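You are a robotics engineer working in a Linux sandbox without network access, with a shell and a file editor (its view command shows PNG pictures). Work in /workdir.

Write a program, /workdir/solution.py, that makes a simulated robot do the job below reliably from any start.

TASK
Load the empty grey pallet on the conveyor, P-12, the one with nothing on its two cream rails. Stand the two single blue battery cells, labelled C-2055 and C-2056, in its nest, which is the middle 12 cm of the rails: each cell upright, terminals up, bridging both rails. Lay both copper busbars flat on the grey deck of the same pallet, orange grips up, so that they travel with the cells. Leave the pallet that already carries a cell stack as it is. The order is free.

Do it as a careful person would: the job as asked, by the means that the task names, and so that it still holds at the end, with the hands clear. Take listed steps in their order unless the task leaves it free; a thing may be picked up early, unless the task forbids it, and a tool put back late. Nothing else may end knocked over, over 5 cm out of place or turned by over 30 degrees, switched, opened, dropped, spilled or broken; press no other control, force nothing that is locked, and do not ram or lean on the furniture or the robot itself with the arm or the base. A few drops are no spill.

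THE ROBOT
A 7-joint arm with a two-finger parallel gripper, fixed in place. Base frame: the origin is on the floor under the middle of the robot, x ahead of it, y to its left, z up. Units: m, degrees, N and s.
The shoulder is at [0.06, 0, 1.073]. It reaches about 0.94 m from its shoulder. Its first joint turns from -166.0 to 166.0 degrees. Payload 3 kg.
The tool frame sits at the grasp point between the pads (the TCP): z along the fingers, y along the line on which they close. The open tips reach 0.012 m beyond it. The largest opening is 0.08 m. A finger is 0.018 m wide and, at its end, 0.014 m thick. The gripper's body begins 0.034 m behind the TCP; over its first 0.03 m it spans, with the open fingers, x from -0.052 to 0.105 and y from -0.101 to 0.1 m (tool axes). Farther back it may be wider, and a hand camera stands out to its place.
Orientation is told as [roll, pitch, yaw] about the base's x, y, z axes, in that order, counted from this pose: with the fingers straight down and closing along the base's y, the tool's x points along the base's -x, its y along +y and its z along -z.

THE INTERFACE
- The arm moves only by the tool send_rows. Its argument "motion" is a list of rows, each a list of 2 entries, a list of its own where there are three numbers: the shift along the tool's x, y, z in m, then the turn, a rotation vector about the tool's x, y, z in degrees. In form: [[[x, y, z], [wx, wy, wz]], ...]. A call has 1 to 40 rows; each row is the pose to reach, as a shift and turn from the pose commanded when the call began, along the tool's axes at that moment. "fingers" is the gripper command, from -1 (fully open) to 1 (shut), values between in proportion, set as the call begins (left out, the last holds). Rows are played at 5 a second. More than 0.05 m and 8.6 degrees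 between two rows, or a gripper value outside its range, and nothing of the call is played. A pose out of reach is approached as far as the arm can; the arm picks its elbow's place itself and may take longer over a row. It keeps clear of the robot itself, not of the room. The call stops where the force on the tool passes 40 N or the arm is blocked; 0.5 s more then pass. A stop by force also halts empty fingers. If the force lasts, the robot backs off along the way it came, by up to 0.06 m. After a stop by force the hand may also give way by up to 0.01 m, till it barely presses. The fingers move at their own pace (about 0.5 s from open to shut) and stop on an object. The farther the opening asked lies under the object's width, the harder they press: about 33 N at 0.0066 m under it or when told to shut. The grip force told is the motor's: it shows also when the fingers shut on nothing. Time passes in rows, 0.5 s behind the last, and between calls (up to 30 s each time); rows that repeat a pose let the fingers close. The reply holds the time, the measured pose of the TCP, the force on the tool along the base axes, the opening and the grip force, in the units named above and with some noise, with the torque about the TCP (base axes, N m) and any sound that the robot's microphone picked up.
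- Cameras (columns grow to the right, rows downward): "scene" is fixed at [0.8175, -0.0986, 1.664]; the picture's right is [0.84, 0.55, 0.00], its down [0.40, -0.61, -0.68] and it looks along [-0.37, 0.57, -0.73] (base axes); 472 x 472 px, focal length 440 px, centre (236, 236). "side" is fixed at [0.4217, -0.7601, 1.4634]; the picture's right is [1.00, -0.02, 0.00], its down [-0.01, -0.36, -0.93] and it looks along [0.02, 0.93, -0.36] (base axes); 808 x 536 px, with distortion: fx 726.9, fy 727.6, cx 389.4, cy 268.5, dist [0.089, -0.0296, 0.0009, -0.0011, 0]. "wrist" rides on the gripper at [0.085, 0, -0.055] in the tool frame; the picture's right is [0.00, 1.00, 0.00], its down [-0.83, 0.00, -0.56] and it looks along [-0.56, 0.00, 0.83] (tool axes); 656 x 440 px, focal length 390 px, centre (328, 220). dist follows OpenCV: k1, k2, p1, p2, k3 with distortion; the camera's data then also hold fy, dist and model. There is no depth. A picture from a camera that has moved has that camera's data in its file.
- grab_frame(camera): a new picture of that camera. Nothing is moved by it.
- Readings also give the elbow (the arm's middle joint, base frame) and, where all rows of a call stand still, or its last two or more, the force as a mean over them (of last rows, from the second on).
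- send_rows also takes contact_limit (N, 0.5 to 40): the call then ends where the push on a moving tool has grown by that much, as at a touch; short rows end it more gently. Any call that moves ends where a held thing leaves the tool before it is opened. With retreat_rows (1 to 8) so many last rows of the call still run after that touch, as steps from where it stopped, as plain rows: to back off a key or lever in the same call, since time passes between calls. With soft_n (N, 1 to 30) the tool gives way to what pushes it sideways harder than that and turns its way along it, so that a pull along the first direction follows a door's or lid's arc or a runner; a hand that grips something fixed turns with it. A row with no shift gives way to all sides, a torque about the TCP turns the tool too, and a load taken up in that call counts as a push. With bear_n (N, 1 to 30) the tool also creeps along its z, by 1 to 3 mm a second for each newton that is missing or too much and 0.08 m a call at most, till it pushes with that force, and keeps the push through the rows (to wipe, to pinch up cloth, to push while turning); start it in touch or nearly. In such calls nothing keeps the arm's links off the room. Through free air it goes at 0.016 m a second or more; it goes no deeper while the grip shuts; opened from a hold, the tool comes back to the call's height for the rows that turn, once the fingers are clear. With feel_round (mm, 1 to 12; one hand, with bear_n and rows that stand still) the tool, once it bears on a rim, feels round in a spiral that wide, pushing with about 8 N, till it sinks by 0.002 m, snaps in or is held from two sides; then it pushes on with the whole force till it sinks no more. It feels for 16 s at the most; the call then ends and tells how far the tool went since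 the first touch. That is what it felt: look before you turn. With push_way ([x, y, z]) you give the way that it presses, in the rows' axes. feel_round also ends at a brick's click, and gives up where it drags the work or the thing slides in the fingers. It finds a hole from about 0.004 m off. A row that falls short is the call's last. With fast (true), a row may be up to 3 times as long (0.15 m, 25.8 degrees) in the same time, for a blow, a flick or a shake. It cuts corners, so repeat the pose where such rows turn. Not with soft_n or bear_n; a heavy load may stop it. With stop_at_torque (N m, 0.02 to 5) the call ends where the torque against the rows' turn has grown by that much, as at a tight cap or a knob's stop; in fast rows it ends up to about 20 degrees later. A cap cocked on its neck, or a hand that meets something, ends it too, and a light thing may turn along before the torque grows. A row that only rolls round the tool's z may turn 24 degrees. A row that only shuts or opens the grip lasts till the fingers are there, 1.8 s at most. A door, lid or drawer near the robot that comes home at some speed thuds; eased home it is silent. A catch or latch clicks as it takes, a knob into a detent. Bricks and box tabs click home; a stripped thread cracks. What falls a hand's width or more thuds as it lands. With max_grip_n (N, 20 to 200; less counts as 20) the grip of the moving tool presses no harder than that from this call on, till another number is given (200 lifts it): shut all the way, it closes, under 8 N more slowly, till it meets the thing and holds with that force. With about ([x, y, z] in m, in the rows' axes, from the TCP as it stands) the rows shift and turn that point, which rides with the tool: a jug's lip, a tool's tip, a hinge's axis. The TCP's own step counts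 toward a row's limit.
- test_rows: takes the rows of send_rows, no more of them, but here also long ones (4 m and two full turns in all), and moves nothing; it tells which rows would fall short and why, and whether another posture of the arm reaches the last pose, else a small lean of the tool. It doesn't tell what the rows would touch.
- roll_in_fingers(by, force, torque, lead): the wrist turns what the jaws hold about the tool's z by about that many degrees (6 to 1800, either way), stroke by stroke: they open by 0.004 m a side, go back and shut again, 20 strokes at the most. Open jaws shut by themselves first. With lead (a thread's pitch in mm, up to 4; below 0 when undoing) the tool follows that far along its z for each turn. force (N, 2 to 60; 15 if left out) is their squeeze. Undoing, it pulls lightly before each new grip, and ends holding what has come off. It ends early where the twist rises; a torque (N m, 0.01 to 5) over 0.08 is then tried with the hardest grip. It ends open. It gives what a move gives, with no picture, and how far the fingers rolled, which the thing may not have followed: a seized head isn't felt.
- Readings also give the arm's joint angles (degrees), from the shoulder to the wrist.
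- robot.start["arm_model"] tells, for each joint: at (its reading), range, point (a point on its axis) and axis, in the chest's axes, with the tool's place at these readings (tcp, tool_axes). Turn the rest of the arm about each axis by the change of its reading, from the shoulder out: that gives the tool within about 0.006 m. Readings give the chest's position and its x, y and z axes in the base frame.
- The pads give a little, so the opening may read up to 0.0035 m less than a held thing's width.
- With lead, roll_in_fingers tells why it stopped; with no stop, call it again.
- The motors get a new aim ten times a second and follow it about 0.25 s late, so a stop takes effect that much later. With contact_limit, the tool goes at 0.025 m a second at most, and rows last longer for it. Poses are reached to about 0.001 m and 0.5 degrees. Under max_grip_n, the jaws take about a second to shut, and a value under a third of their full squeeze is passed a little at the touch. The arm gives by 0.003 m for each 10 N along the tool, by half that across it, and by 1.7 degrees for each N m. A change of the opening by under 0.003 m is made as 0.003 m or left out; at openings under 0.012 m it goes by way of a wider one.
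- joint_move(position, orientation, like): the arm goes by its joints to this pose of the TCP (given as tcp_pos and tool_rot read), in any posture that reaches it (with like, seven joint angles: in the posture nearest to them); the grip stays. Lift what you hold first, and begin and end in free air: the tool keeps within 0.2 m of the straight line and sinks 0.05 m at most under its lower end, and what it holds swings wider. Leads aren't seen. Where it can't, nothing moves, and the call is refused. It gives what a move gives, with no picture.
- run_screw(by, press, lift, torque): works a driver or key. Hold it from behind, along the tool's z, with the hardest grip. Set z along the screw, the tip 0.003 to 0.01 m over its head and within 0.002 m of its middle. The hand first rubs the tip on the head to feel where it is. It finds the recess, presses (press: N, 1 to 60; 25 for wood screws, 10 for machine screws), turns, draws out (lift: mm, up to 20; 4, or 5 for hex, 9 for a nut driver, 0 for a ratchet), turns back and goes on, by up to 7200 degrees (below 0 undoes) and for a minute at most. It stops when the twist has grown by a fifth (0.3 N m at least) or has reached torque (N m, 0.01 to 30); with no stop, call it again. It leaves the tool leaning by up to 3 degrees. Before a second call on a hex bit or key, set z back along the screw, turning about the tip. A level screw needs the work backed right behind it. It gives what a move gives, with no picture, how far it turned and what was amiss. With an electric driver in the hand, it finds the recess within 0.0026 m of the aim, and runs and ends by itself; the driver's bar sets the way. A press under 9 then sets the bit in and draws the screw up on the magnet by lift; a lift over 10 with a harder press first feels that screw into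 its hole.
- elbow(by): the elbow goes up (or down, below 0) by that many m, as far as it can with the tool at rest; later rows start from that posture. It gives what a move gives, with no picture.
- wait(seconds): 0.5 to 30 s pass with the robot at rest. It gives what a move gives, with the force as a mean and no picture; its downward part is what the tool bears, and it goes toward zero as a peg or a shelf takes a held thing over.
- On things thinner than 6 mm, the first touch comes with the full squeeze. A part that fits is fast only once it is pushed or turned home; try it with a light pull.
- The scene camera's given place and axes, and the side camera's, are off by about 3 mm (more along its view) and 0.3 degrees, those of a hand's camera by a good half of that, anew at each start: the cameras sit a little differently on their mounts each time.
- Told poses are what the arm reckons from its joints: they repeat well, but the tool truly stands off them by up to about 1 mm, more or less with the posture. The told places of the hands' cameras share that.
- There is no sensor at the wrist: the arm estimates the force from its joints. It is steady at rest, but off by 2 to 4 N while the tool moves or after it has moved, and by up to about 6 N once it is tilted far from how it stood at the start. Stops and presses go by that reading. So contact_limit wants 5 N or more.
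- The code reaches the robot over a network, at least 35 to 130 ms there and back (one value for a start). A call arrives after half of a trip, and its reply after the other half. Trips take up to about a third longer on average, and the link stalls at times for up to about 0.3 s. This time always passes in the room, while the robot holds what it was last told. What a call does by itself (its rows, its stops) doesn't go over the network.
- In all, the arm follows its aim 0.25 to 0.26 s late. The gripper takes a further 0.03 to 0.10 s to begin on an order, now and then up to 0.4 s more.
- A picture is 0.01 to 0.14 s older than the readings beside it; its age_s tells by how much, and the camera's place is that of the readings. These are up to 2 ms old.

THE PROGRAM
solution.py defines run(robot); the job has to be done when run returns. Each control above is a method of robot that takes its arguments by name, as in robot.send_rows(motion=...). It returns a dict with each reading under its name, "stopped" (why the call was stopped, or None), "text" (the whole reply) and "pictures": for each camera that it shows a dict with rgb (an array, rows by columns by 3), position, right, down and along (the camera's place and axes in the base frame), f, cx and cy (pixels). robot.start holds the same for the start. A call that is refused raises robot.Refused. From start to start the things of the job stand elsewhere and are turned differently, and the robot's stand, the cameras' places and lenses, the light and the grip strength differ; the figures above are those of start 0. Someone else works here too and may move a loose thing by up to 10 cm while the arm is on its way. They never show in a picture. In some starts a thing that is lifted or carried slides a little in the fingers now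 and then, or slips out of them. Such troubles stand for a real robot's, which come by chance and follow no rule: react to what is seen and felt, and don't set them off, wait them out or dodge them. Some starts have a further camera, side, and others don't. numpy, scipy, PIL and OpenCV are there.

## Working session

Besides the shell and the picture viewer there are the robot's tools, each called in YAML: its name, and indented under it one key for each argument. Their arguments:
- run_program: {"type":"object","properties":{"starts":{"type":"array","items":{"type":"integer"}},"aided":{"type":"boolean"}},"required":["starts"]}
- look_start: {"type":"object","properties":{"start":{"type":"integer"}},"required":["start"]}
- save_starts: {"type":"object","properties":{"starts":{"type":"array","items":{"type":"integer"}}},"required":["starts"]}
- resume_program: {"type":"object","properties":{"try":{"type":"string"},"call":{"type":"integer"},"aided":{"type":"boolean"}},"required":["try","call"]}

Start 0 reads:
t: 0.0
tcp_pos: [0.0648, 0.5065, 1.1592]
tool_rot: [0.0, 0.0, 0.0]
contact_force: [0.0, 0.0, 0.0]
ft_torque: [0.0, 0.0, 0.0]
opening: 0.08
finger_force: 0.1
joint angles: [62.7, -11.0, 24.7, 116.7, 4.7, 73.3, 85.6]
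elbow: [0.036, 0.0279, 1.3968]
chest position: [0.0002, -0.0001, 1.0731]
chest axes: [[1.0, -0.0002, 0.0], [0.0002, 1.0, 0.0], [0.0, 0.0, 1.0]]
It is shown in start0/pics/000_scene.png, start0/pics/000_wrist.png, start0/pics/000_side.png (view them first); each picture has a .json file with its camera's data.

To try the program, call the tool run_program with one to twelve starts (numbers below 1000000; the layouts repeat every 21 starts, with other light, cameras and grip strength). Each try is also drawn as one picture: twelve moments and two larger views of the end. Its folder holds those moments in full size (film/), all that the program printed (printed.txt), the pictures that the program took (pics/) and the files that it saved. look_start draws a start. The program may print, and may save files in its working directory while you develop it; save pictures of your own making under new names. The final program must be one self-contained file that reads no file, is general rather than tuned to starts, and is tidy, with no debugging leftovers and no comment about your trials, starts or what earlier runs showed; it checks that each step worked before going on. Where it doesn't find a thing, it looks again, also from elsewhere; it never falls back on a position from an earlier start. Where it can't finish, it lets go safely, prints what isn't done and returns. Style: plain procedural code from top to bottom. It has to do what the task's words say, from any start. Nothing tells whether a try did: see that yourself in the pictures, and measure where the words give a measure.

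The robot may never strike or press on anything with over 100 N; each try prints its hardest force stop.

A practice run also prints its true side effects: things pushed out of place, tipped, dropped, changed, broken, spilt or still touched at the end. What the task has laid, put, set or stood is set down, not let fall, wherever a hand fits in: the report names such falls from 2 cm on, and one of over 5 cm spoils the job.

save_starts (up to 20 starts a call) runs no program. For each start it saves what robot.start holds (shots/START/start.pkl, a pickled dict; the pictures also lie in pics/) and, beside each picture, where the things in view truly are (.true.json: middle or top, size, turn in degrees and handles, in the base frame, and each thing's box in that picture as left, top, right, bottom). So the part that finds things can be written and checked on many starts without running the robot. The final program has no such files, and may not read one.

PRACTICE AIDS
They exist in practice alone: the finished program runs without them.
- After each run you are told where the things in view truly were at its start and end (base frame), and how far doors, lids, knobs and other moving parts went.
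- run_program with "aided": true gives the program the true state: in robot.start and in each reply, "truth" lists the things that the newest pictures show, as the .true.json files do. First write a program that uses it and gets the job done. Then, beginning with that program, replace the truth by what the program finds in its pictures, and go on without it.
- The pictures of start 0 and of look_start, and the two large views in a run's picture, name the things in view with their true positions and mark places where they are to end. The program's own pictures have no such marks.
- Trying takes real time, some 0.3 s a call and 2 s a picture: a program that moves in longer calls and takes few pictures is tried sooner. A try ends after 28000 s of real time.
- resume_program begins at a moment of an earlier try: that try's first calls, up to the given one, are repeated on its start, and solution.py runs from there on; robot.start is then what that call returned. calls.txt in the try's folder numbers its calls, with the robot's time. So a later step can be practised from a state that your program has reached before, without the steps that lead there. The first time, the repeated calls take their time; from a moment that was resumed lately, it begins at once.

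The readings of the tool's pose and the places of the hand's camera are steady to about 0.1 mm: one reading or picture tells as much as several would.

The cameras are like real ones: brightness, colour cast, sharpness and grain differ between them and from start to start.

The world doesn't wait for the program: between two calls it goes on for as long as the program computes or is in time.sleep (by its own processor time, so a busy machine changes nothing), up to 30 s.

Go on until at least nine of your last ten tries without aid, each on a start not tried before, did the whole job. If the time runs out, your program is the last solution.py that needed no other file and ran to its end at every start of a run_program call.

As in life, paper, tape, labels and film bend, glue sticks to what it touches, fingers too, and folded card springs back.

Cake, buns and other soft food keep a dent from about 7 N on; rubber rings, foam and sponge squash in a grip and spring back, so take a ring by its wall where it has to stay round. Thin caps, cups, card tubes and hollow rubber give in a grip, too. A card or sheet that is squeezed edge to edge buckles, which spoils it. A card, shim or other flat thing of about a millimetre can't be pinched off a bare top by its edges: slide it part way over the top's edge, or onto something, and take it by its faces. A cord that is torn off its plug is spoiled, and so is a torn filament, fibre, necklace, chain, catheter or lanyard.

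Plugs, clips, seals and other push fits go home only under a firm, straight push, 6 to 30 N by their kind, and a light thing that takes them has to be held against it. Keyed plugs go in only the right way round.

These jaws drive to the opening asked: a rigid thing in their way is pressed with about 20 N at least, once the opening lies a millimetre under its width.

```bash
cd /workdir; ls -laR . | head -50; for f in start0/pics/*.json; do echo $f; cat $f; echo; done
```

```text
.:
total 16
drwxr-xr-x  4 agent agent 4096 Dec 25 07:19 .
drwxr-xr-x 22 root  root  4096 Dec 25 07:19 ..
drwxr-xr-x  2 agent agent 4096 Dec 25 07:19 pics
drwxr-xr-x  3 agent agent 4096 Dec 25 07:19 start0

./pics:
total 8
drwxr-xr-x 2 agent agent 4096 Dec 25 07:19 .
drwxr-xr-x 4 agent agent 4096 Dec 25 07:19 ..

./start0:
total 12
drwxr-xr-x 3 agent agent 4096 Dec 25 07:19 .
drwxr-xr-x 4 agent agent 4096 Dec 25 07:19 ..
drwxr-xr-x 2 agent agent 4096 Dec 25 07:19 pics

./start0/pics:
total 1492
drwxr-xr-x 2 agent agent   4096 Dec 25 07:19 .
drwxr-xr-x 3 agent agent   4096 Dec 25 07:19 ..
-rw-r--r-- 1 agent agent    196 Jan  1  1970 000_scene.json
-rw-r--r-- 1 agent agent 377794 Jan  1  1970 000_scene.png
-rw-r--r-- 1 agent agent    276 Jan  1  1970 000_side.json
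-rw-r--r-- 1 agent agent 710362 Jan  1  1970 000_side.png
-rw-r--r-- 1 agent agent    194 Jan  1  1970 000_wrist.json
-rw-r--r-- 1 agent agent 413588 Jan  1  1970 000_wrist.png
start0/pics/000_scene.json
{"position": [0.8175, -0.0986, 1.664], "right": [0.8359, 0.5488, 0.0], "down": [0.403, -0.6138, -0.6788], "along": [-0.3726, 0.5674, -0.7343], "f": 440.2, "cx": 236.0, "cy": 236.0, "age_s": 0.074}
start0/pics/000_side.json
{"position": [0.4217, -0.7601, 1.4634], "right": [0.9997, -0.0229, 0.0], "down": [-0.0083, -0.3623, -0.932], "along": [0.0214, 0.9318, -0.3624], "f": 726.9, "cx": 389.4, "cy": 268.5, "fy": 727.6, "dist": [0.089, -0.0296, 0.0009, -0.0011, 0], "model": "radial", "age_s": 0.064}
start0/pics/000_wrist.json
{"position": [-0.0214, 0.5054, 1.2149], "right": [-0.0011, 1.0, 0.0011], "down": [0.8271, 0.0002, 0.562], "along": [0.562, 0.0016, -0.8271], "f": 390.0, "cx": 328.0, "cy": 220.0, "age_s": 0.034}
```

View /workdir/start0/pics/000_scene.png

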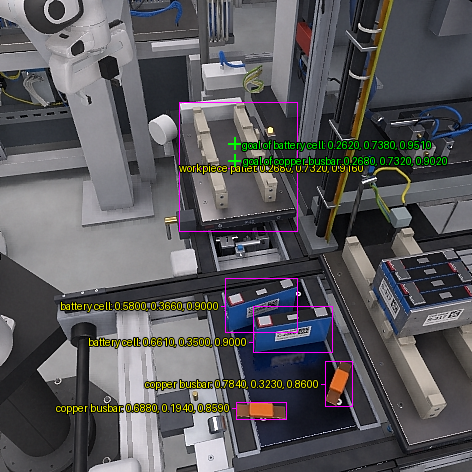

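View /workdir/start0/pics/000_wrist.png

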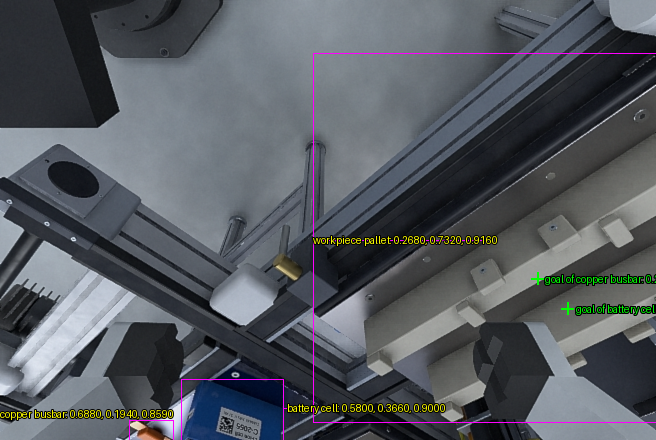

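View /workdir/start0/pics/000_side.png

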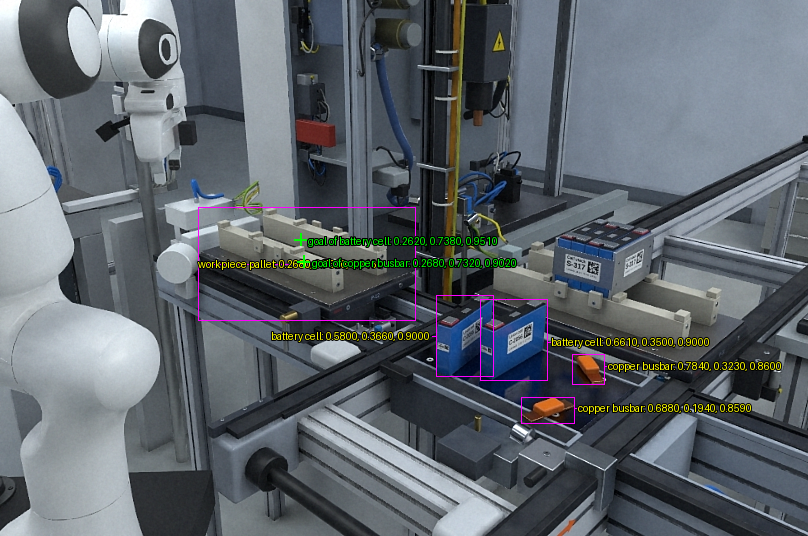

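save_starts:
  starts: [0,1,2,3,4,5,6,7,8,9,10,11,12,13,14,15,16,17,18,19]

```text
shots/0: start.pkl, pics/000_scene.true.json, pics/000_wrist.true.json, pics/000_side.true.json
shots/1: start.pkl, pics/000_scene.true.json, pics/000_wrist.true.json, pics/000_side.true.json
shots/2: start.pkl, pics/000_scene.true.json, pics/000_wrist.true.json, pics/000_side.true.json
shots/3: start.pkl, pics/000_scene.true.json, pics/000_wrist.true.json, pics/000_side.true.json
shots/4: start.pkl, pics/000_scene.true.json, pics/000_wrist.true.json, pics/000_side.true.json
shots/5: start.pkl, pics/000_scene.true.json, pics/000_wrist.true.json, pics/000_side.true.json
shots/6: start.pkl, pics/000_scene.true.json, pics/000_wrist.true.json, pics/000_side.true.json
shots/7: start.pkl, pics/000_scene.true.json, pics/000_wrist.true.json, pics/000_side.true.json
shots/8: start.pkl, pics/000_scene.true.json, pics/000_wrist.true.json, pics/000_side.true.json
shots/9: start.pkl, pics/000_scene.true.json, pics/000_wrist.true.json, pics/000_side.true.json
shots/10: start.pkl, pics/000_scene.true.json, pics/000_wrist.true.json, pics/000_side.true.json
shots/11: start.pkl, pics/000_scene.true.json, pics/000_wrist.true.json, pics/000_side.true.json
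shots/12: start.pkl, pics/000_scene.true.json, pics/000_wrist.true.json, pics/000_side.true.json
shots/13: start.pkl, pics/000_scene.true.json, pics/000_wrist.true.json, pics/000_side.true.json
shots/14: start.pkl, pics/000_scene.true.json, pics/000_wrist.true.json, pics/000_side.true.json
shots/15: start.pkl, pics/000_scene.true.json, pics/000_wrist.true.json, pics/000_side.true.json
shots/16: start.pkl, pics/000_scene.true.json, pics/000_wrist.true.json, pics/000_side.true.json
shots/17: start.pkl, pics/000_scene.true.json, pics/000_wrist.true.json, pics/000_side.true.json
shots/18: start.pkl, pics/000_scene.true.json, pics/000_wrist.true.json, pics/000_side.true.json
shots/19: start.pkl, pics/000_scene.true.json, pics/000_wrist.true.json, pics/000_side.true.json
```

```bash
cd /workdir; ls -R shots | head -40; nproc; free -g; python3 -c "import cv2,scipy,numpy,sys;print(cv2.__version__,scipy.__version__,numpy.__version__,sys.version)"; pip list 2>/dev/null
```

```text
shots:
0
1
10
11
12
13
14
15
16
17
18
19
2
3
4
5
6
7
8
9

shots/0:
pics
start.pkl

shots/0/pics:
000_scene.json
000_scene.png
000_scene.true.json
000_side.json
000_side.png
000_side.true.json
000_wrist.json
000_wrist.png
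000_wrist.true.json

shots/1:
pics
start.pkl
2
               total        used        free      shared  buff/cache   available
Mem:               3           0           3           0           0           3
Swap:              0           0           0
4.12.0 1.16.1 2.3.5 3.13.15 (main, Aug  5 2026, 12:25:43) [GCC 15.3.0]
```

```bash
cd /workdir; cat shots/0/pics/*.true.json; python3 -c "
import pickle
s=pickle.load(open('shots/0/start.pkl','rb'))
for k,v in s.items():
    if k=='pictures':
        for c,p in v.items(): print(c,{a:(b if a!='rgb' else b.shape) for a,b in p.items()})
    else: print(k,repr(v))
"
```

```text
{"time_s": 0.0, "things": [{"name": "copper busbar", "centre": [0.688, 0.194, 0.859], "size": [0.09, 0.025, 0.014], "yaw": -149.0, "tilt": 2, "foot_top_z": [0.851, 0.868], "box": [236, 402, 286, 419]}, {"name": "workpiece pallet", "centre": [0.268, 0.732, 0.916], "size": [0.248, 0.446, 0.094], "yaw": 45.0, "tilt": 0, "foot_top_z": [0.869, 0.963], "box": [179, 102, 297, 231]}, {"name": "copper busbar", "centre": [0.784, 0.323, 0.86], "size": [0.09, 0.025, 0.014], "yaw": -85.0, "tilt": 3, "foot_top_z": [0.851, 0.869], "box": [325, 361, 352, 406]}, {"name": "battery cell", "centre": [0.58, 0.366, 0.9], "size": [0.148, 0.026, 0.095], "yaw": -126.0, "tilt": 1, "foot_top_z": [0.851, 0.948], "box": [225, 278, 297, 332]}, {"name": "pallet P-12 nest", "top": [0.262, 0.738, 0.951], "size": [0.155, 0.126], "yaw": 45.0}, {"name": "battery cell", "centre": [0.661, 0.35, 0.9], "size": [0.148, 0.026, 0.095], "yaw": -137.0, "tilt": 1, "foot_top_z": [0.851, 0.948], "box": [253, 306, 332, 352]}]}{"time_s": 0.0, "things": [{"name": "copper busbar", "centre": [0.688, 0.194, 0.859], "size": [0.09, 0.025, 0.014], "yaw": -149.0, "tilt": 2, "foot_top_z": [0.851, 0.868], "box":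 [521, 397, 574, 423]}, {"name": "workpiece pallet", "centre": [0.268, 0.732, 0.916], "size": [0.248, 0.446, 0.094], "yaw": 45.0, "tilt": 0, "foot_top_z": [0.869, 0.963], "box": [198, 207, 415, 320]}, {"name": "copper busbar", "centre": [0.784, 0.323, 0.86], "size": [0.09, 0.025, 0.014], "yaw": -85.0, "tilt": 3, "foot_top_z": [0.851, 0.869], "box": [572, 354, 604, 384]}, {"name": "battery cell", "centre": [0.58, 0.366, 0.9], "size": [0.148, 0.026, 0.095], "yaw": -126.0, "tilt": 1, "foot_top_z": [0.851, 0.948], "box": [436, 295, 493, 376]}, {"name": "pallet P-12 nest", "top": [0.262, 0.738, 0.951], "size": [0.155, 0.126], "yaw": 45.0}, {"name": "battery cell", "centre": [0.661, 0.35, 0.9], "size": [0.148, 0.026, 0.095], "yaw": -137.0, "tilt": 1, "foot_top_z": [0.851, 0.948], "box": [480, 299, 547, 380]}]}{"time_s": 0.0, "things": [{"name": "copper busbar", "centre": [0.688, 0.194, 0.859], "size": [0.09, 0.025, 0.014], "yaw": -149.0, "tilt": 2, "foot_top_z": [0.851, 0.868], "box": [129, 420, 173, 440]}, {"name": "workpiece pallet", "centre": [0.268, 0.732, 0.916], "size": [0.248, 0.446, 0.094], "yaw": 45.0, "tilt": 0, "foot_top_z": [0.869, 0.963], "box": [313, 53, 656, 422]}, {"name": "copper busbar", "centre": [0.784, 0.323, 0.86], "size": [0.09, 0.025, 0.014], "yaw": -85.0, "tilt": 3, "foot_top_z": [0.851, 0.869]}, {"name": "battery cell", "centre": [0.58, 0.366, 0.9], "size": [0.148, 0.026, 0.095], "yaw": -126.0, "tilt": 1, "foot_top_z": [0.851, 0.948], "box": [181, 379, 283, 440]}, {"name": "pallet P-12 nest", "top": [0.262, 0.738, 0.951], "size": [0.155, 0.126], "yaw": 45.0}, {"name": "battery cell", "centre": [0.661, 0.35, 0.9], "size": [0.148, 0.026, 0.095], "yaw": -137.0, "tilt": 1, "foot_top_z": [0.851, 0.948]}]}stopped None
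text 't: 0.0\ntcp_pos: [0.0648, 0.5065, 1.1592]\ntool_rot: [0.0, 0.0, 0.0]\ncontact_force: [0.0, 0.0, 0.0]\nft_torque: [0.0, 0.0, 0.0]\nopening: 0.08\nfinger_force: 0.1\njoint angles: [62.7, -11.0, 24.7, 116.7, 4.7, 73.3, 85.6]\nelbow: [0.036, 0.0279, 1.3968]\nchest position: [0.0002, -0.0001, 1.0731]\nchest axes: [[1.0, -0.0002, 0.0], [0.0002, 1.0, 0.0], [0.0, 0.0, 1.0]]'
t 0.0
tcp_pos [0.0648, 0.5065, 1.1592]
tool_rot [0.0, 0.0, 0.0]
contact_force [0.0, 0.0, 0.0]
ft_torque [0.0, 0.0, 0.0]
opening 0.08
finger_force 0.1
joint angles [62.7, -11.0, 24.7, 116.7, 4.7, 73.3, 85.6]
elbow [0.036, 0.0279, 1.3968]
chest position [0.0002, -0.0001, 1.0731]
chest axes [[1.0, -0.0002, 0.0], [0.0002, 1.0, 0.0], [0.0, 0.0, 1.0]]
scene {'position': array([ 0.8175, -0.0986,  1.664 ]), 'right': array([0.8359, 0.5488, 0.    ]), 'down': array([ 0.403 , -0.6138, -0.6788]), 'along': array([-0.3726,  0.5674, -0.7343]), 'f': 440.2, 'cx': 236.0, 'cy': 236.0, 'age_s': 0.074, 'rgb': (472, 472, 3)}
wrist {'position': array([-0.0214,  0.5054,  1.2149]), 'right': array([-0.0011,  1.    ,  0.0011]), 'down': array([8.271e-01, 2.000e-04, 5.620e-01]), 'along': array([ 0.562 ,  0.0016, -0.8271]), 'f': 390.0, 'cx': 328.0, 'cy': 220.0, 'age_s': 0.034, 'rgb': (440, 656, 3)}
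side {'position': array([ 0.4217, -0.7601,  1.4634]), 'right': array([ 0.9997, -0.0229,  0.    ]), 'down': array([-0.0083, -0.3623, -0.932 ]), 'along': array([ 0.0214,  0.9318, -0.3624]), 'f': 726.9, 'cx': 389.4, 'cy': 268.5, 'fy': 727.6, 'dist': array([ 0.089 , -0.0296,  0.0009, -0.0011,  0.    ]), 'model': 'radial', 'age_s': 0.064, 'rgb': (536, 808, 3)}
arm_model {'at': [62.74, -10.95, 24.69, 116.69, 4.74, 73.32, 85.62], 'range': [[-164.0, 164.0], [-99.0, 99.0], [-164.0, 164.0], [6.0, 174.0], [-164.0, 164.0], [-33.0, 179.0], [-209.0, 119.0]], 'point': [[0.06, 0.0, 0.0], [0.06, 0.0, 0.0], [0.0325, -0.0534, 0.3102], [0.0356, 0.0278, 0.3245], [0.0584, 0.4187, 0.2931], [0.0584, 0.4187, 0.2931], [0.065, 0.5064, 0.1861]], 'axis': [[0.0, 0.0, 1.0], [-0.8889, 0.4581, 0.0], [-0.087, -0.1689, 0.9818], [-0.9955, 0.0517, -0.0794], [0.0724, 0.9553, -0.2868], [-0.9971, 0.0756, -0.0001], [0.0001, 0.0002, -1.0]], 'slides': [False, False, False, False, False, False, False], 'tcp': [0.065, 0.5065, 0.0861], 'tool_axes': [[-1.0, -0.0008, -0.0001], [-0.0008, 1.0, 0.0002], [0.0001, 0.0002, -1.0]]}
```

save_starts:
  starts: [20,21,22,23,24,25,26,27,28,29,30,31,32,33,34,35,36,37,38,39]

```text
shots/20: start.pkl, pics/000_scene.true.json, pics/000_wrist.true.json, pics/000_side.true.json
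shots/21: start.pkl, pics/000_scene.true.json, pics/000_wrist.true.json, pics/000_side.true.json
shots/22: start.pkl, pics/000_scene.true.json, pics/000_wrist.true.json, pics/000_side.true.json
shots/23: start.pkl, pics/000_scene.true.json, pics/000_wrist.true.json, pics/000_side.true.json
shots/24: start.pkl, pics/000_scene.true.json, pics/000_wrist.true.json, pics/000_side.true.json
shots/25: start.pkl, pics/000_scene.true.json, pics/000_wrist.true.json, pics/000_side.true.json
shots/26: start.pkl, pics/000_scene.true.json, pics/000_wrist.true.json, pics/000_side.true.json
shots/27: start.pkl, pics/000_scene.true.json, pics/000_wrist.true.json, pics/000_side.true.json
shots/28: start.pkl, pics/000_scene.true.json, pics/000_wrist.true.json, pics/000_side.true.json
shots/29: start.pkl, pics/000_scene.true.json, pics/000_wrist.true.json, pics/000_side.true.json
shots/30: start.pkl, pics/000_scene.true.json, pics/000_wrist.true.json, pics/000_side.true.json
shots/31: start.pkl, pics/000_scene.true.json, pics/000_wrist.true.json, pics/000_side.true.json
shots/32: start.pkl, pics/000_scene.true.json, pics/000_wrist.true.json, pics/000_side.true.json
shots/33: start.pkl, pics/000_scene.true.json, pics/000_wrist.true.json, pics/000_side.true.json
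shots/34: start.pkl, pics/000_scene.true.json, pics/000_wrist.true.json, pics/000_side.true.json
shots/35: start.pkl, pics/000_scene.true.json, pics/000_wrist.true.json, pics/000_side.true.json
shots/36: start.pkl, pics/000_scene.true.json, pics/000_wrist.true.json, pics/000_side.true.json
shots/37: start.pkl, pics/000_scene.true.json, pics/000_wrist.true.json, pics/000_side.true.json
shots/38: start.pkl, pics/000_scene.true.json, pics/000_wrist.true.json, pics/000_side.true.json
shots/39: start.pkl, pics/000_scene.true.json, pics/000_wrist.true.json, pics/000_side.true.json
```

```bash
cd /workdir; cat > tab.py <<'E'
import pickle,json,glob,numpy as np
for i in range(40):
    s=pickle.load(open(f'shots/{i}/start.pkl','rb'))
    T={}
    for f in glob.glob(f'shots/{i}/pics/*.true.json'):
        for t in json.load(open(f))['things']:
            T[(t['name'],tuple(t.get('centre',t.get('top'))))]=t
    print(i,'tcp',s['tcp_pos'],s['tool_rot'],s['joint angles'],'chest',s['chest position'],[ (c,p['rgb'].shape[:2],p['f'],p['position'].round(2).tolist(), 'dist' in p) for c,p in s['pictures'].items()])
    for k in sorted(T): print('     ',k,T[k]['yaw'],T[k]['size'],T[k].get('tilt'))
E
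python3 tab.py | head -160
```

```text
0 tcp [0.0648, 0.5065, 1.1592] [0.0, 0.0, 0.0] [62.7, -11.0, 24.7, 116.7, 4.7, 73.3, 85.6] chest [0.0002, -0.0001, 1.0731] [('scene', (472, 472), 440.2, [0.82, -0.1, 1.66], False), ('wrist', (440, 656), 390.0, [-0.02, 0.51, 1.21], False), ('side', (536, 808), 726.9, [0.42, -0.76, 1.46], True)]
      ('battery cell', (0.58, 0.366, 0.9)) -126.0 [0.148, 0.026, 0.095] 1
      ('battery cell', (0.661, 0.35, 0.9)) -137.0 [0.148, 0.026, 0.095] 1
      ('copper busbar', (0.688, 0.194, 0.859)) -149.0 [0.09, 0.025, 0.014] 2
      ('copper busbar', (0.784, 0.323, 0.86)) -85.0 [0.09, 0.025, 0.014] 3
      ('pallet P-12 nest', (0.262, 0.738, 0.951)) 45.0 [0.155, 0.126] None
      ('workpiece pallet', (0.268, 0.732, 0.916)) 45.0 [0.248, 0.446, 0.094] 0
1 tcp [0.4335, 0.1321, 1.2327] [0.0, 0.0, 0.0] [13.9, -29.1, 4.2, 123.8, 2.0, 85.3, 17.5] chest [-0.0, 0.0001, 1.073] [('scene', (472, 472), 434.5, [0.78, -0.75, 1.7], False), ('wrist', (440, 656), 390.0, [0.35, 0.13, 1.29], False), ('side', (536, 808), 726.9, [1.07, -1.25, 1.39], True)]
      ('battery cell', (0.772, -0.287, 0.9)) -7.0 [0.148, 0.026, 0.095] 1
      ('battery cell', (0.776, -0.218, 0.9)) -168.0 [0.148, 0.026, 0.095] 1
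      ('copper busbar', (0.682, -0.388, 0.859)) 131.0 [0.09, 0.025, 0.014] 2
      ('copper busbar', (0.772, -0.487, 0.858)) -6.0 [0.09, 0.025, 0.014] 0
      ('pallet P-12 nest', (0.757, 0.237, 0.951)) 0.0 [0.155, 0.126] None
      ('workpiece pallet', (0.757, 0.228, 0.916)) 0.0 [0.248, 0.446, 0.094] 0
2 tcp [0.5322, 0.0608, 1.1826] [0.0, 0.0, 0.0] [5.6, -15.5, 1.5, 119.0, 0.4, 76.4, 7.0] chest [-0.0, -0.0, 1.0731] [('scene', (472, 472), 392.7, [-0.36, 0.57, 1.65], False), ('wrist', (440, 656), 390.0, [0.45, 0.06, 1.24], False), ('side', (536, 808), 555.3, [1.1, -0.17, 1.39], True)]
      ('battery cell', (0.569, 0.343, 0.9)) 45.0 [0.148, 0.026, 0.095] 1
      ('battery cell', (0.695, 0.35, 0.9)) 66.0 [0.148, 0.026, 0.095] 1
      ('copper busbar', (0.721, 0.138, 0.86)) 152.0 [0.09, 0.025, 0.014] 0
      ('copper busbar', (0.822, 0.254, 0.859)) -110.0 [0.09, 0.025, 0.014] 2
      ('pallet P-12 nest', (0.297, 0.703, 0.951)) 45.0 [0.155, 0.126] None
      ('workpiece pallet', (0.303, 0.697, 0.916)) 45.0 [0.248, 0.446, 0.094] 0
3 tcp [0.0305, 0.4804, 1.2401] [0.1, 0.0, 0.0] [41.6, -20.5, 42.9, 108.9, 13.9, 86.5, 81.8] chest [0.0001, -0.0002, 1.073] [('scene', (472, 472), 403.0, [0.97, 0.34, 1.88], False), ('wrist', (440, 656), 390.0, [-0.06, 0.48, 1.3], False), ('side', (536, 808), 665.7, [0.97, -0.34, 1.25], True)]
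      ('battery cell', (0.598, 0.441, 0.898)) -150.0 [0.148, 0.026, 0.095] 0
      ('battery cell', (0.611, 0.337, 0.9)) -118.0 [0.148, 0.026, 0.095] 1
      ('copper busbar', (0.774, 0.382, 0.859)) 68.0 [0.09, 0.025, 0.014] 2
      ('copper busbar', (0.828, 0.269, 0.859)) 89.0 [0.09, 0.025, 0.014] 1
      ('pallet P-12 nest', (0.297, 0.774, 0.951)) 45.0 [0.155, 0.126] None
      ('workpiece pallet', (0.304, 0.767, 0.916)) 45.0 [0.248, 0.446, 0.094] 0
4 tcp [0.5375, 0.0835, 1.1617] [0.0, 0.0, 0.1] [8.8, -13.7, 1.0, 120.3, 0.3, 73.4, 9.6] chest [-0.0002, -0.0, 1.0729] [('scene', (472, 472), 441.2, [1.12, -0.35, 1.76], False), ('wrist', (440, 656), 390.0, [0.45, 0.08, 1.22], False), ('side', (536, 808), 726.9, [0.14, -0.62, 1.43], True)]
      ('battery cell', (0.713, -0.207, 0.9)) -17.0 [0.148, 0.026, 0.095] 1
      ('battery cell', (0.793, -0.127, 0.9)) 2.0 [0.148, 0.026, 0.095] 1
      ('copper busbar', (0.69, -0.334, 0.859)) 160.0 [0.09, 0.025, 0.014] 1
      ('copper busbar', (0.752, -0.275, 0.858)) 10.0 [0.09, 0.025, 0.014] 0
      ('pallet P-12 nest', (0.757, 0.337, 0.951)) 0.0 [0.155, 0.126] None
      ('workpiece pallet', (0.757, 0.328, 0.916)) 0.0 [0.248, 0.446, 0.094] 0
5 tcp [0.5315, -0.0572, 1.2085] [0.0, 0.0, 0.0] [-4.2, -15.6, -2.3, 115.4, -0.7, 80.2, -6.4] chest [-0.0, -0.0001, 1.0731] [('scene', (472, 472), 434.5, [1.2, 0.29, 1.68], False), ('wrist', (440, 656), 390.0, [0.45, -0.06, 1.26], False), ('side', (536, 808), 650.2, [1.28, -0.13, 1.2], True)]
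      ('battery cell', (0.661, 0.306, 0.898)) -44.0 [0.148, 0.026, 0.095] 0
      ('battery cell', (0.7, 0.338, 0.898)) 140.0 [0.148, 0.026, 0.095] 0
      ('copper busbar', (0.739, 0.149, 0.859)) 69.0 [0.09, 0.025, 0.014] 2
      ('copper busbar', (0.867, 0.192, 0.859)) -85.0 [0.09, 0.025, 0.014] 1
      ('pallet P-12 nest', (0.332, 0.668, 0.951)) 45.0 [0.155, 0.126] None
      ('workpiece pallet', (0.339, 0.661, 0.916)) 45.0 [0.248, 0.446, 0.094] 0
6 tcp [0.501, -0.1787, 1.2449] [0.0, 0.0, 0.0] [-19.9, -14.9, -1.8, 109.3, -0.5, 85.5, -21.6] chest [-0.0001, -0.0002, 1.0731] [('scene', (472, 472), 452.5, [0.72, -0.84, 1.57], False), ('wrist', (440, 656), 390.0, [0.42, -0.18, 1.3], False), ('side', (536, 808), 637.2, [1.46, -0.53, 1.34], True)]
      ('battery cell', (0.723, -0.16, 0.9)) 0.0 [0.148, 0.026, 0.095] 1
      ('battery cell', (0.731, -0.239, 0.898)) -157.0 [0.148, 0.026, 0.095] 0
      ('copper busbar', (0.704, -0.445, 0.859)) -134.0 [0.09, 0.025, 0.014] 1
      ('copper busbar', (0.796, -0.355, 0.858)) 100.0 [0.09, 0.025, 0.014] 0
      ('pallet P-12 nest', (0.757, 0.287, 0.951)) 0.0 [0.155, 0.126] None
      ('workpiece pallet', (0.757, 0.278, 0.916)) 0.0 [0.248, 0.446, 0.094] 0
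7 tcp [0.532, 0.1681, 1.254] [0.0, 0.0, 0.0] [17.9, -10.2, 1.6, 103.2, 0.3, 87.0, 19.4] chest [0.0002, -0.0001, 1.0732] [('scene', (472, 472), 463.7, [1.24, 0.24, 1.61], False), ('wrist', (440, 656), 390.0, [0.45, 0.17, 1.31], False), ('side', (536, 808), 726.9, [0.38, -0.49, 1.3], True)]
      ('battery cell', (0.684, 0.404, 0.898)) 8.0 [0.148, 0.026, 0.095] 0
      ('battery cell', (0.73, 0.33, 0.898)) 45.0 [0.148, 0.026, 0.095] 0
      ('copper busbar', (0.712, 0.223, 0.86)) -161.0 [0.09, 0.025, 0.014] 2
      ('copper busbar', (0.879, 0.281, 0.859)) -180.0 [0.09, 0.025, 0.014] 2
      ('pallet P-12 nest', (0.332, 0.738, 0.951)) 45.0 [0.155, 0.126] None
      ('workpiece pallet', (0.339, 0.732, 0.916)) 45.0 [0.248, 0.446, 0.094] 0
8 tcp [0.3994, 0.0629, 1.167] [0.0, 0.0, 0.0] [6.0, -39.3, 3.5, 140.7, 2.3, 78.5, 8.3] chest [0.0001, 0.0, 1.0729] [('scene', (472, 472), 394.7, [0.04, 0.88, 1.85], False), ('wrist', (440, 656), 390.0, [0.31, 0.06, 1.22], False), ('side', (536, 808), 657.2, [1.29, 0.36, 1.44], True)]
      ('battery cell', (0.575, 0.369, 0.9)) 54.0 [0.148, 0.026, 0.095] 1
      ('battery cell', (0.612, 0.265, 0.9)) 87.0 [0.148, 0.026, 0.095] 2
      ('copper busbar', (0.734, 0.146, 0.86)) 61.0 [0.09, 0.025, 0.014] 2
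      ('copper busbar', (0.751, 0.353, 0.859)) -48.0 [0.09, 0.025, 0.014] 6
      ('pallet P-12 nest', (0.297, 0.703, 0.951)) 45.0 [0.155, 0.126] None
      ('workpiece pallet', (0.303, 0.696, 0.916)) 45.0 [0.248, 0.446, 0.094] 0
9 tcp [0.3882, -0.1469, 1.1806] [0.0, 0.0, 0.0] [-19.7, -36.5, -3.4, 136.9, -2.1, 79.5, -22.0] chest [0.0, -0.0, 1.073] [('scene', (472, 472), 412.0, [1.32, 0.31, 1.53], False), ('wrist', (440, 656), 390.0, [0.3, -0.15, 1.24], False), ('side', (536, 808), 635.4, [1.25, -0.35, 1.23], True)]
      ('battery cell', (0.686, 0.21, 0.9)) -106.0 [0.148, 0.026, 0.095] 1
      ('battery cell', (0.728, 0.123, 0.898)) -136.0 [0.148, 0.026, 0.095] 0
      ('copper busbar', (0.822, -0.014, 0.859)) 107.0 [0.09, 0.025, 0.014] 1
      ('copper busbar', (0.88, 0.038, 0.859)) -37.0 [0.09, 0.025, 0.014] 1
      ('pallet P-12 nest', (0.332, 0.526, 0.951)) 45.0 [0.155, 0.126] None
      ('workpiece pallet', (0.339, 0.52, 0.916)) 45.0 [0.248, 0.446, 0.094] 0
10 tcp [0.1099, 0.4913, 1.1749] [0.0, 0.0, -0.1] [71.4, -12.5, 11.6, 116.9, 2.6, 75.4, 82.1] chest [-0.0002, -0.0, 1.073] [('scene', (472, 472), 442.6, [0.86, 0.04, 1.76], False), ('wrist', (440, 656), 390.0, [0.02, 0.49, 1.23], False), ('side', (536, 808), 640.9, [1.31, 0.33, 1.26], True)]
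      ('battery cell', (0.587, 0.322, 0.899)) 119.0 [0.148, 0.026, 0.095] 5
      ('battery cell', (0.711, 0.339, 0.898)) -20.0 [0.148, 0.026, 0.095] 0
      ('copper busbar', (0.689, 0.187, 0.86)) 26.0 [0.09, 0.025, 0.014] 2
      ('copper busbar', (0.785, 0.247, 0.858)) -135.0 [0.09, 0.025, 0.014] 0
      ('pallet P-12 nest', (0.297, 0.703, 0.951)) 45.0 [0.155, 0.126] None
      ('workpiece pallet', (0.303, 0.696, 0.916)) 45.0 [0.248, 0.446, 0.094] 0
11 tcp [0.3753, 0.297, 1.2197] [0.2, -0.1, 0.0] [41.2, -22.9, 1.7, 120.6, 0.7, 82.1, 42.6] chest [0.0001, -0.0001, 1.0729] [('scene', (472, 472), 624.9, [1.23, -0.14, 1.92], False), ('wrist', (440, 656), 390.0, [0.29, 0.3, 1.28], False), ('side', (536, 808), 642.3, [1.31, 0.33, 1.41], True)]
      ('battery cell', (0.648, 0.353, 0.898)) -145.0 [0.148, 0.026, 0.095] 0
      ('battery cell', (0.702, 0.295, 0.898)) -137.0 [0.148, 0.026, 0.095] 0
      ('copper busbar', (0.733, 0.155, 0.858)) 136.0 [0.09, 0.025, 0.014] 0
      ('copper busbar', (0.789, 0.259, 0.858)) -13.0 [0.09, 0.025, 0.014] 0
      ('pallet P-12 nest', (0.297, 0.703, 0.951)) 45.0 [0.155, 0.126] None
      ('workpiece pallet', (0.303, 0.696, 0.916)) 45.0 [0.248, 0.446, 0.094] 0
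12 tcp [0.4909, 0.2371, 1.1566] [0.1, -0.1, 0.0] [28.1, -12.4, 0.7, 119.9, 0.2, 72.5, 28.7] chest [0.0001, 0.0001, 1.0731] [('scene', (472, 472), 464.3, [1.07, 0.27, 1.81], False), ('wrist', (440, 656), 390.0, [0.41, 0.24, 1.21], False), ('side', (536, 808), 700.8, [0.47, -0.61, 1.43], True)]
      ('battery cell', (0.635, 0.154, 0.9)) 39.0 [0.148, 0.026, 0.095] 1
      ('battery cell', (0.733, 0.141, 0.9)) 27.0 [0.148, 0.026, 0.095] 1
      ('copper busbar', (0.765, 0.024, 0.858)) -82.0 [0.09, 0.025, 0.014] 0
      ('copper busbar', (0.874, 0.066, 0.859)) 168.0 [0.09, 0.025, 0.014] 2
      ('pallet P-12 nest', (0.332, 0.526, 0.951)) 45.0 [0.155, 0.126] None
      ('workpiece pallet', (0.339, 0.52, 0.916)) 45.0 [0.248, 0.446, 0.094] 0
13 tcp [0.5381, -0.0485, 1.1827] [0.0, 0.0, 0.0] [-4.4, -14.7, -1.3, 118.2, -0.3, 76.4, -5.5] chest [-0.0, 0.0, 1.0729] [('scene', (472, 472), 430.4, [0.68, -0.62, 1.83], False), ('wrist', (440, 656), 390.0, [0.45, -0.05, 1.24], False), ('side', (536, 808), 588.4, [0.43, -0.95, 1.33], True)]
      ('battery cell', (0.737, -0.243, 0.898)) -166.0 [0.148, 0.026, 0.095] 0
      ('battery cell', (0.8, -0.3, 0.9)) 0.0 [0.148, 0.026, 0.095] 1
      ('copper busbar', (0.683, -0.481, 0.859)) 46.0 [0.09, 0.025, 0.014] 2
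      ('copper busbar', (0.753, -0.395, 0.858)) -169.0 [0.09, 0.025, 0.014] 0
      ('pallet P-12 nest', (0.757, 0.237, 0.951)) 0.0 [0.155, 0.126] None
      ('workpiece pallet', (0.757, 0.228, 0.916)) 0.0 [0.248, 0.446, 0.094] 0
14 tcp [0.3517, 0.36, 1.1662] [0.0, 0.0, -0.1] [49.8, -17.5, 1.0, 123.4, 0.3, 74.1, 50.8] chest [-0.0002, -0.0, 1.0729] [('scene', (472, 472), 453.5, [0.98, -0.11, 1.54], False), ('wrist', (440, 656), 390.0, [0.27, 0.36, 1.22], False), ('side', (536, 808), 726.9, [0.43, -0.4, 1.35], True)]
      ('battery cell', (0.627, 0.4, 0.9)) 45.0 [0.148, 0.026, 0.095] 1
      ('battery cell', (0.776, 0.375, 0.899)) -51.0 [0.148, 0.026, 0.095] 5
      ('copper busbar', (0.729, 0.319, 0.858)) 153.0 [0.09, 0.025, 0.014] 0
      ('copper busbar', (0.782, 0.237, 0.858)) -162.0 [0.09, 0.025, 0.014] 0
      ('pallet P-12 nest', (0.332, 0.738, 0.951)) 45.0 [0.155, 0.126] None
      ('workpiece pallet', (0.339, 0.732, 0.916)) 45.0 [0.248, 0.446, 0.094] 0
15 tcp [0.4116, 0.1086, 1.2007] [0.0, 0.0, 0.0] [12.4, -34.7, 3.6, 132.7, 2.1, 82.0, 15.1] chest [0.0001, -0.0, 1.0729] [('scene', (472, 472), 401.9, [0.94, 0.01, 1.85], False), ('wrist', (440, 656), 390.0, [0.33, 0.11, 1.26], False), ('side', (536, 808), 667.8, [0.66, -0.58, 1.41], True)]
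      ('battery cell', (0.668, 0.296, 0.9)) 14.0 [0.148, 0.026, 0.095] 1
      ('battery cell', (0.803, 0.181, 0.9)) -160.0 [0.148, 0.026, 0.095] 1
      ('copper busbar', (0.762, 0.043, 0.859)) 124.0 [0.09, 0.025, 0.014] 4
      ('copper busbar', (0.884, 0.112, 0.859)) 178.0 [0.09, 0.025, 0.014] 1
      ('pallet P-12 nest', (0.332, 0.597, 0.951)) 45.0 [0.155, 0.126] None
      ('workpiece pallet', (0.339, 0.59, 0.916)) 45.0 [0.248, 0.446, 0.094] 0
16 tcp [0.3613, 0.2385, 1.2348] [-0.1, 0.0, 0.0] [33.4, -31.1, 3.7, 125.0, 1.9, 86.1, 36.4] chest [0.0001, -0.0001, 1.0731] [('scene', (472, 472), 433.4, [0.58, -0.58, 1.86], False), ('wrist', (440, 656), 390.0, [0.28, 0.24, 1.29], False), ('side', (536, 808), 525.8, [1.05, -0.81, 1.4], True)]
      ('battery cell', (0.736, -0.304, 0.9)) 5.0 [0.148, 0.026, 0.095] 1
      ('battery cell', (0.78, -0.195, 0.9)) -70.0 [0.148, 0.026, 0.095] 3
      ('copper busbar', (0.645, -0.423, 0.859)) 33.0 [0.09, 0.025, 0.014] 1
      ('copper busbar', (0.791, -0.44, 0.86)) 133.0 [0.09, 0.025, 0.014] 0
      ('pallet P-12 nest', (0.707, 0.287, 0.951)) 0.0 [0.155, 0.126] None
      ('workpiece pallet', (0.707, 0.278, 0.916)) 0.0 [0.248, 0.446, 0.094] 0
17 tcp [0.351, 0.2447, 1.1823] [-0.1, -0.2, 0.0] [35.6, -32.7, 3.6, 133.9, 1.8, 78.6, 38.2] chest [0.0001, -0.0001, 1.0731] [('scene', (472, 472), 479.9, [-0.08, 1.1, 1.59], False), ('wrist', (440, 656), 390.0, [0.27, 0.24, 1.24], False), ('side', (536, 808), 726.9, [0.77, -0.42, 1.18], True)]
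      ('battery cell', (0.673, 0.461, 0.9)) -133.0 [0.148, 0.026, 0.095] 1
      ('battery cell', (0.817, 0.319, 0.898)) -45.0 [0.148, 0.026, 0.095] 0
      ('copper busbar', (0.712, 0.244, 0.858)) 140.0 [0.09, 0.025, 0.014] 0
      ('copper busbar', (0.744, 0.319, 0.858)) 119.0 [0.09, 0.025, 0.014] 0
      ('pallet P-12 nest', (0.332, 0.738, 0.951)) 45.0 [0.155, 0.126] None
      ('workpiece pallet', (0.339, 0.732, 0.916)) 45.0 [0.248, 0.446, 0.094] 0
18 tcp [0.2284, 0.5106, 1.2064] [-0.2, 0.1, -0.1] [71.6, -4.3, 0.1, 103.6, 0.0, 80.9, 71.9] chest [-0.0, 0.0, 1.0731] [('scene', (472, 472), 454.7, [0.25, -0.38, 1.67], False), ('wrist', (440, 656), 390.0, [0.14, 0.51, 1.26], False), ('side', (536, 808), 645.4, [1.17, -0.31, 1.21], True)]
      ('battery cell', (0.657, 0.262, 0.898)) 45.0 [0.148, 0.026, 0.095] 0
      ('battery cell', (0.672, 0.171, 0.9)) -130.0 [0.148, 0.026, 0.095] 1
      ('copper busbar', (0.82, 0.059, 0.858)) -145.0 [0.09, 0.025, 0.014] 0
      ('copper busbar', (0.836, 0.16, 0.858)) -49.0 [0.09, 0.025, 0.014] 0
      ('pallet P-12 nest', (0.332, 0.597, 0.951)) 45.0 [0.155, 0.126] None
      ('workpiece pallet', (0.339, 0.59, 0.916)) 45.0 [0.248, 0.446, 0.094] 0
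19 tcp [0.42, 0.1322, 1.1631] [0.0, 0.0, 0.0] [17.1, -31.9, 2.5, 136.2, 1.3, 75.7, 18.9] chest [-0.0001, 0.0002, 1.073] [('scene', (472, 472), 648.4, [0.82, -1.12, 1.67], False), ('wrist', (440, 656), 390.0, [0.34, 0.13, 1.22], False), ('side', (536, 808), 713.6, [0.08, -0.74, 1.31], True)]
      ('battery cell', (0.672, -0.16, 0.9)) 0.0 [0.148, 0.026, 0.095] 1
      ('battery cell', (0.713, -0.236, 0.9)) 165.0 [0.148, 0.026, 0.095] 1
      ('copper busbar', (0.663, -0.403, 0.858)) 99.0 [0.09, 0.025, 0.014] 0
      ('copper busbar', (0.75, -0.341, 0.858)) 75.0 [0.09, 0.025, 0.014] 0
      ('pallet P-12 nest', (0.707, 0.287, 0.951)) 0.0 [0.155, 0.126] None
      ('workpiece pallet', (0.707, 0.278, 0.916)) 0.0 [0.248, 0.446, 0.094] 0
20 tcp [0.3916, -0.1162, 1.1645] [-0.1, 0.3, 0.0] [-15.3, -37.9, -3.1, 140.2, -2.1, 78.0, -17.2] chest [-0.0, -0.0, 1.073] [('scene', (472, 472), 483.7, [0.86, -0.75, 1.59], False), ('wrist', (440, 656), 390.0, [0.31, -0.12, 1.22], False), ('side', (536, 808), 726.9, [0.62, -1.66, 1.41], True)]
      ('battery cell', (0.661, -0.257, 0.9)) 124.0 [0.148, 0.026, 0.095] 2
      ('battery cell', (0.811, -0.182, 0.9)) -129.0 [0.148, 0.026, 0.095] 1
      ('copper busbar', (0.681, -0.389, 0.859)) 64.0 [0.09, 0.025, 0.014] 2
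      ('copper busbar', (0.769, -0.344, 0.858)) 77.0 [0.09, 0.025, 0.014] 0
      ('pallet P-12 nest', (0.757, 0.287, 0.951)) 0.0 [0.155, 0.126] None
      ('workpiece pallet', (0.757, 0.278, 0.916)) 0.0 [0.248, 0.446, 0.094] 0
21 tcp [0.2543, 0.3119, 1.1676] [0.0, 0.0, 0.0] [3.1, -49.1, 39.8, 135.9, 29.0, 86.2, 29.6] chest [-0.0001, -0.0001, 1.0728] [('scene', (472, 472), 452.7, [0.88, -0.13, 1.57], False), ('wrist', (440, 656), 390.0, [0.17, 0.31, 1.22], False), ('side', (536, 808), 726.9, [1.54, 0.18, 1.55], True)]
      ('battery cell', (0.58, 0.367, 0.9)) -126.0 [0.148, 0.026, 0.095] 1
      ('battery cell', (0.661, 0.35, 0.9)) -137.0 [0.148, 0.026, 0.095] 1
      ('copper busbar', (0.687, 0.194, 0.859)) -149.0 [0.09, 0.025, 0.014] 2
      ('copper busbar', (0.784, 0.323, 0.86)) -85.0 [0.09, 0.025, 0.014] 3
      ('pallet P-12 nest', (0.262, 0.738, 0.951)) 45.0 [0.155, 0.126] None
      ('workpiece pallet', (0.268, 0.732, 0.916)) 45.0 [0.248, 0.446, 0.094] 0
22 tcp [0.434, 0.1266, 1.1692] [-0.2, 0.0, 0.2] [15.6, -29.8, 2.6, 133.6, 1.2, 76.3, 17.3] chest [-0.0001, 0.0001, 1.0732] [('scene', (472, 472), 396.9, [0.75, 0.62, 1.77], False), ('wrist', (440, 656), 390.0, [0.35, 0.13, 1.22], False), ('side', (536, 808), 726.9, [0.09, -1.2, 1.32], True)]
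      ('battery cell', (0.772, -0.287, 0.9)) -7.0 [0.148, 0.026, 0.095] 1
      ('battery cell', (0.776, -0.218, 0.9)) -168.0 [0.148, 0.026, 0.095] 1
      ('copper busbar', (0.682, -0.388, 0.859)) 131.0 [0.09, 0.025, 0.014] 2
      ('copper busbar', (0.772, -0.487, 0.858)) -6.0 [0.09, 0.025, 0.014] 0
      ('pallet P-12 nest', (0.757, 0.237, 0.951)) 0.0 [0.155, 0.126] None
```

```bash
cd /workdir; python3 -c "
import cv2,numpy as np
for n,(a,b) in enumerate([(0,12),(12,24)]):
    ims=[cv2.resize(cv2.imread(f'shots/{i}/pics/000_scene.png'),(472,472)) for i in range(a,b)]
    for i,im in enumerate(ims): cv2.putText(im,str(a+i),(5,25),0,1,(0,255,255),2)
    cv2.imwrite(f'pics/m{n}.png',np.vstack([np.hstack(ims[k:k+4]) for k in range(0,12,4)]))
"
```

```text
(no output)
```

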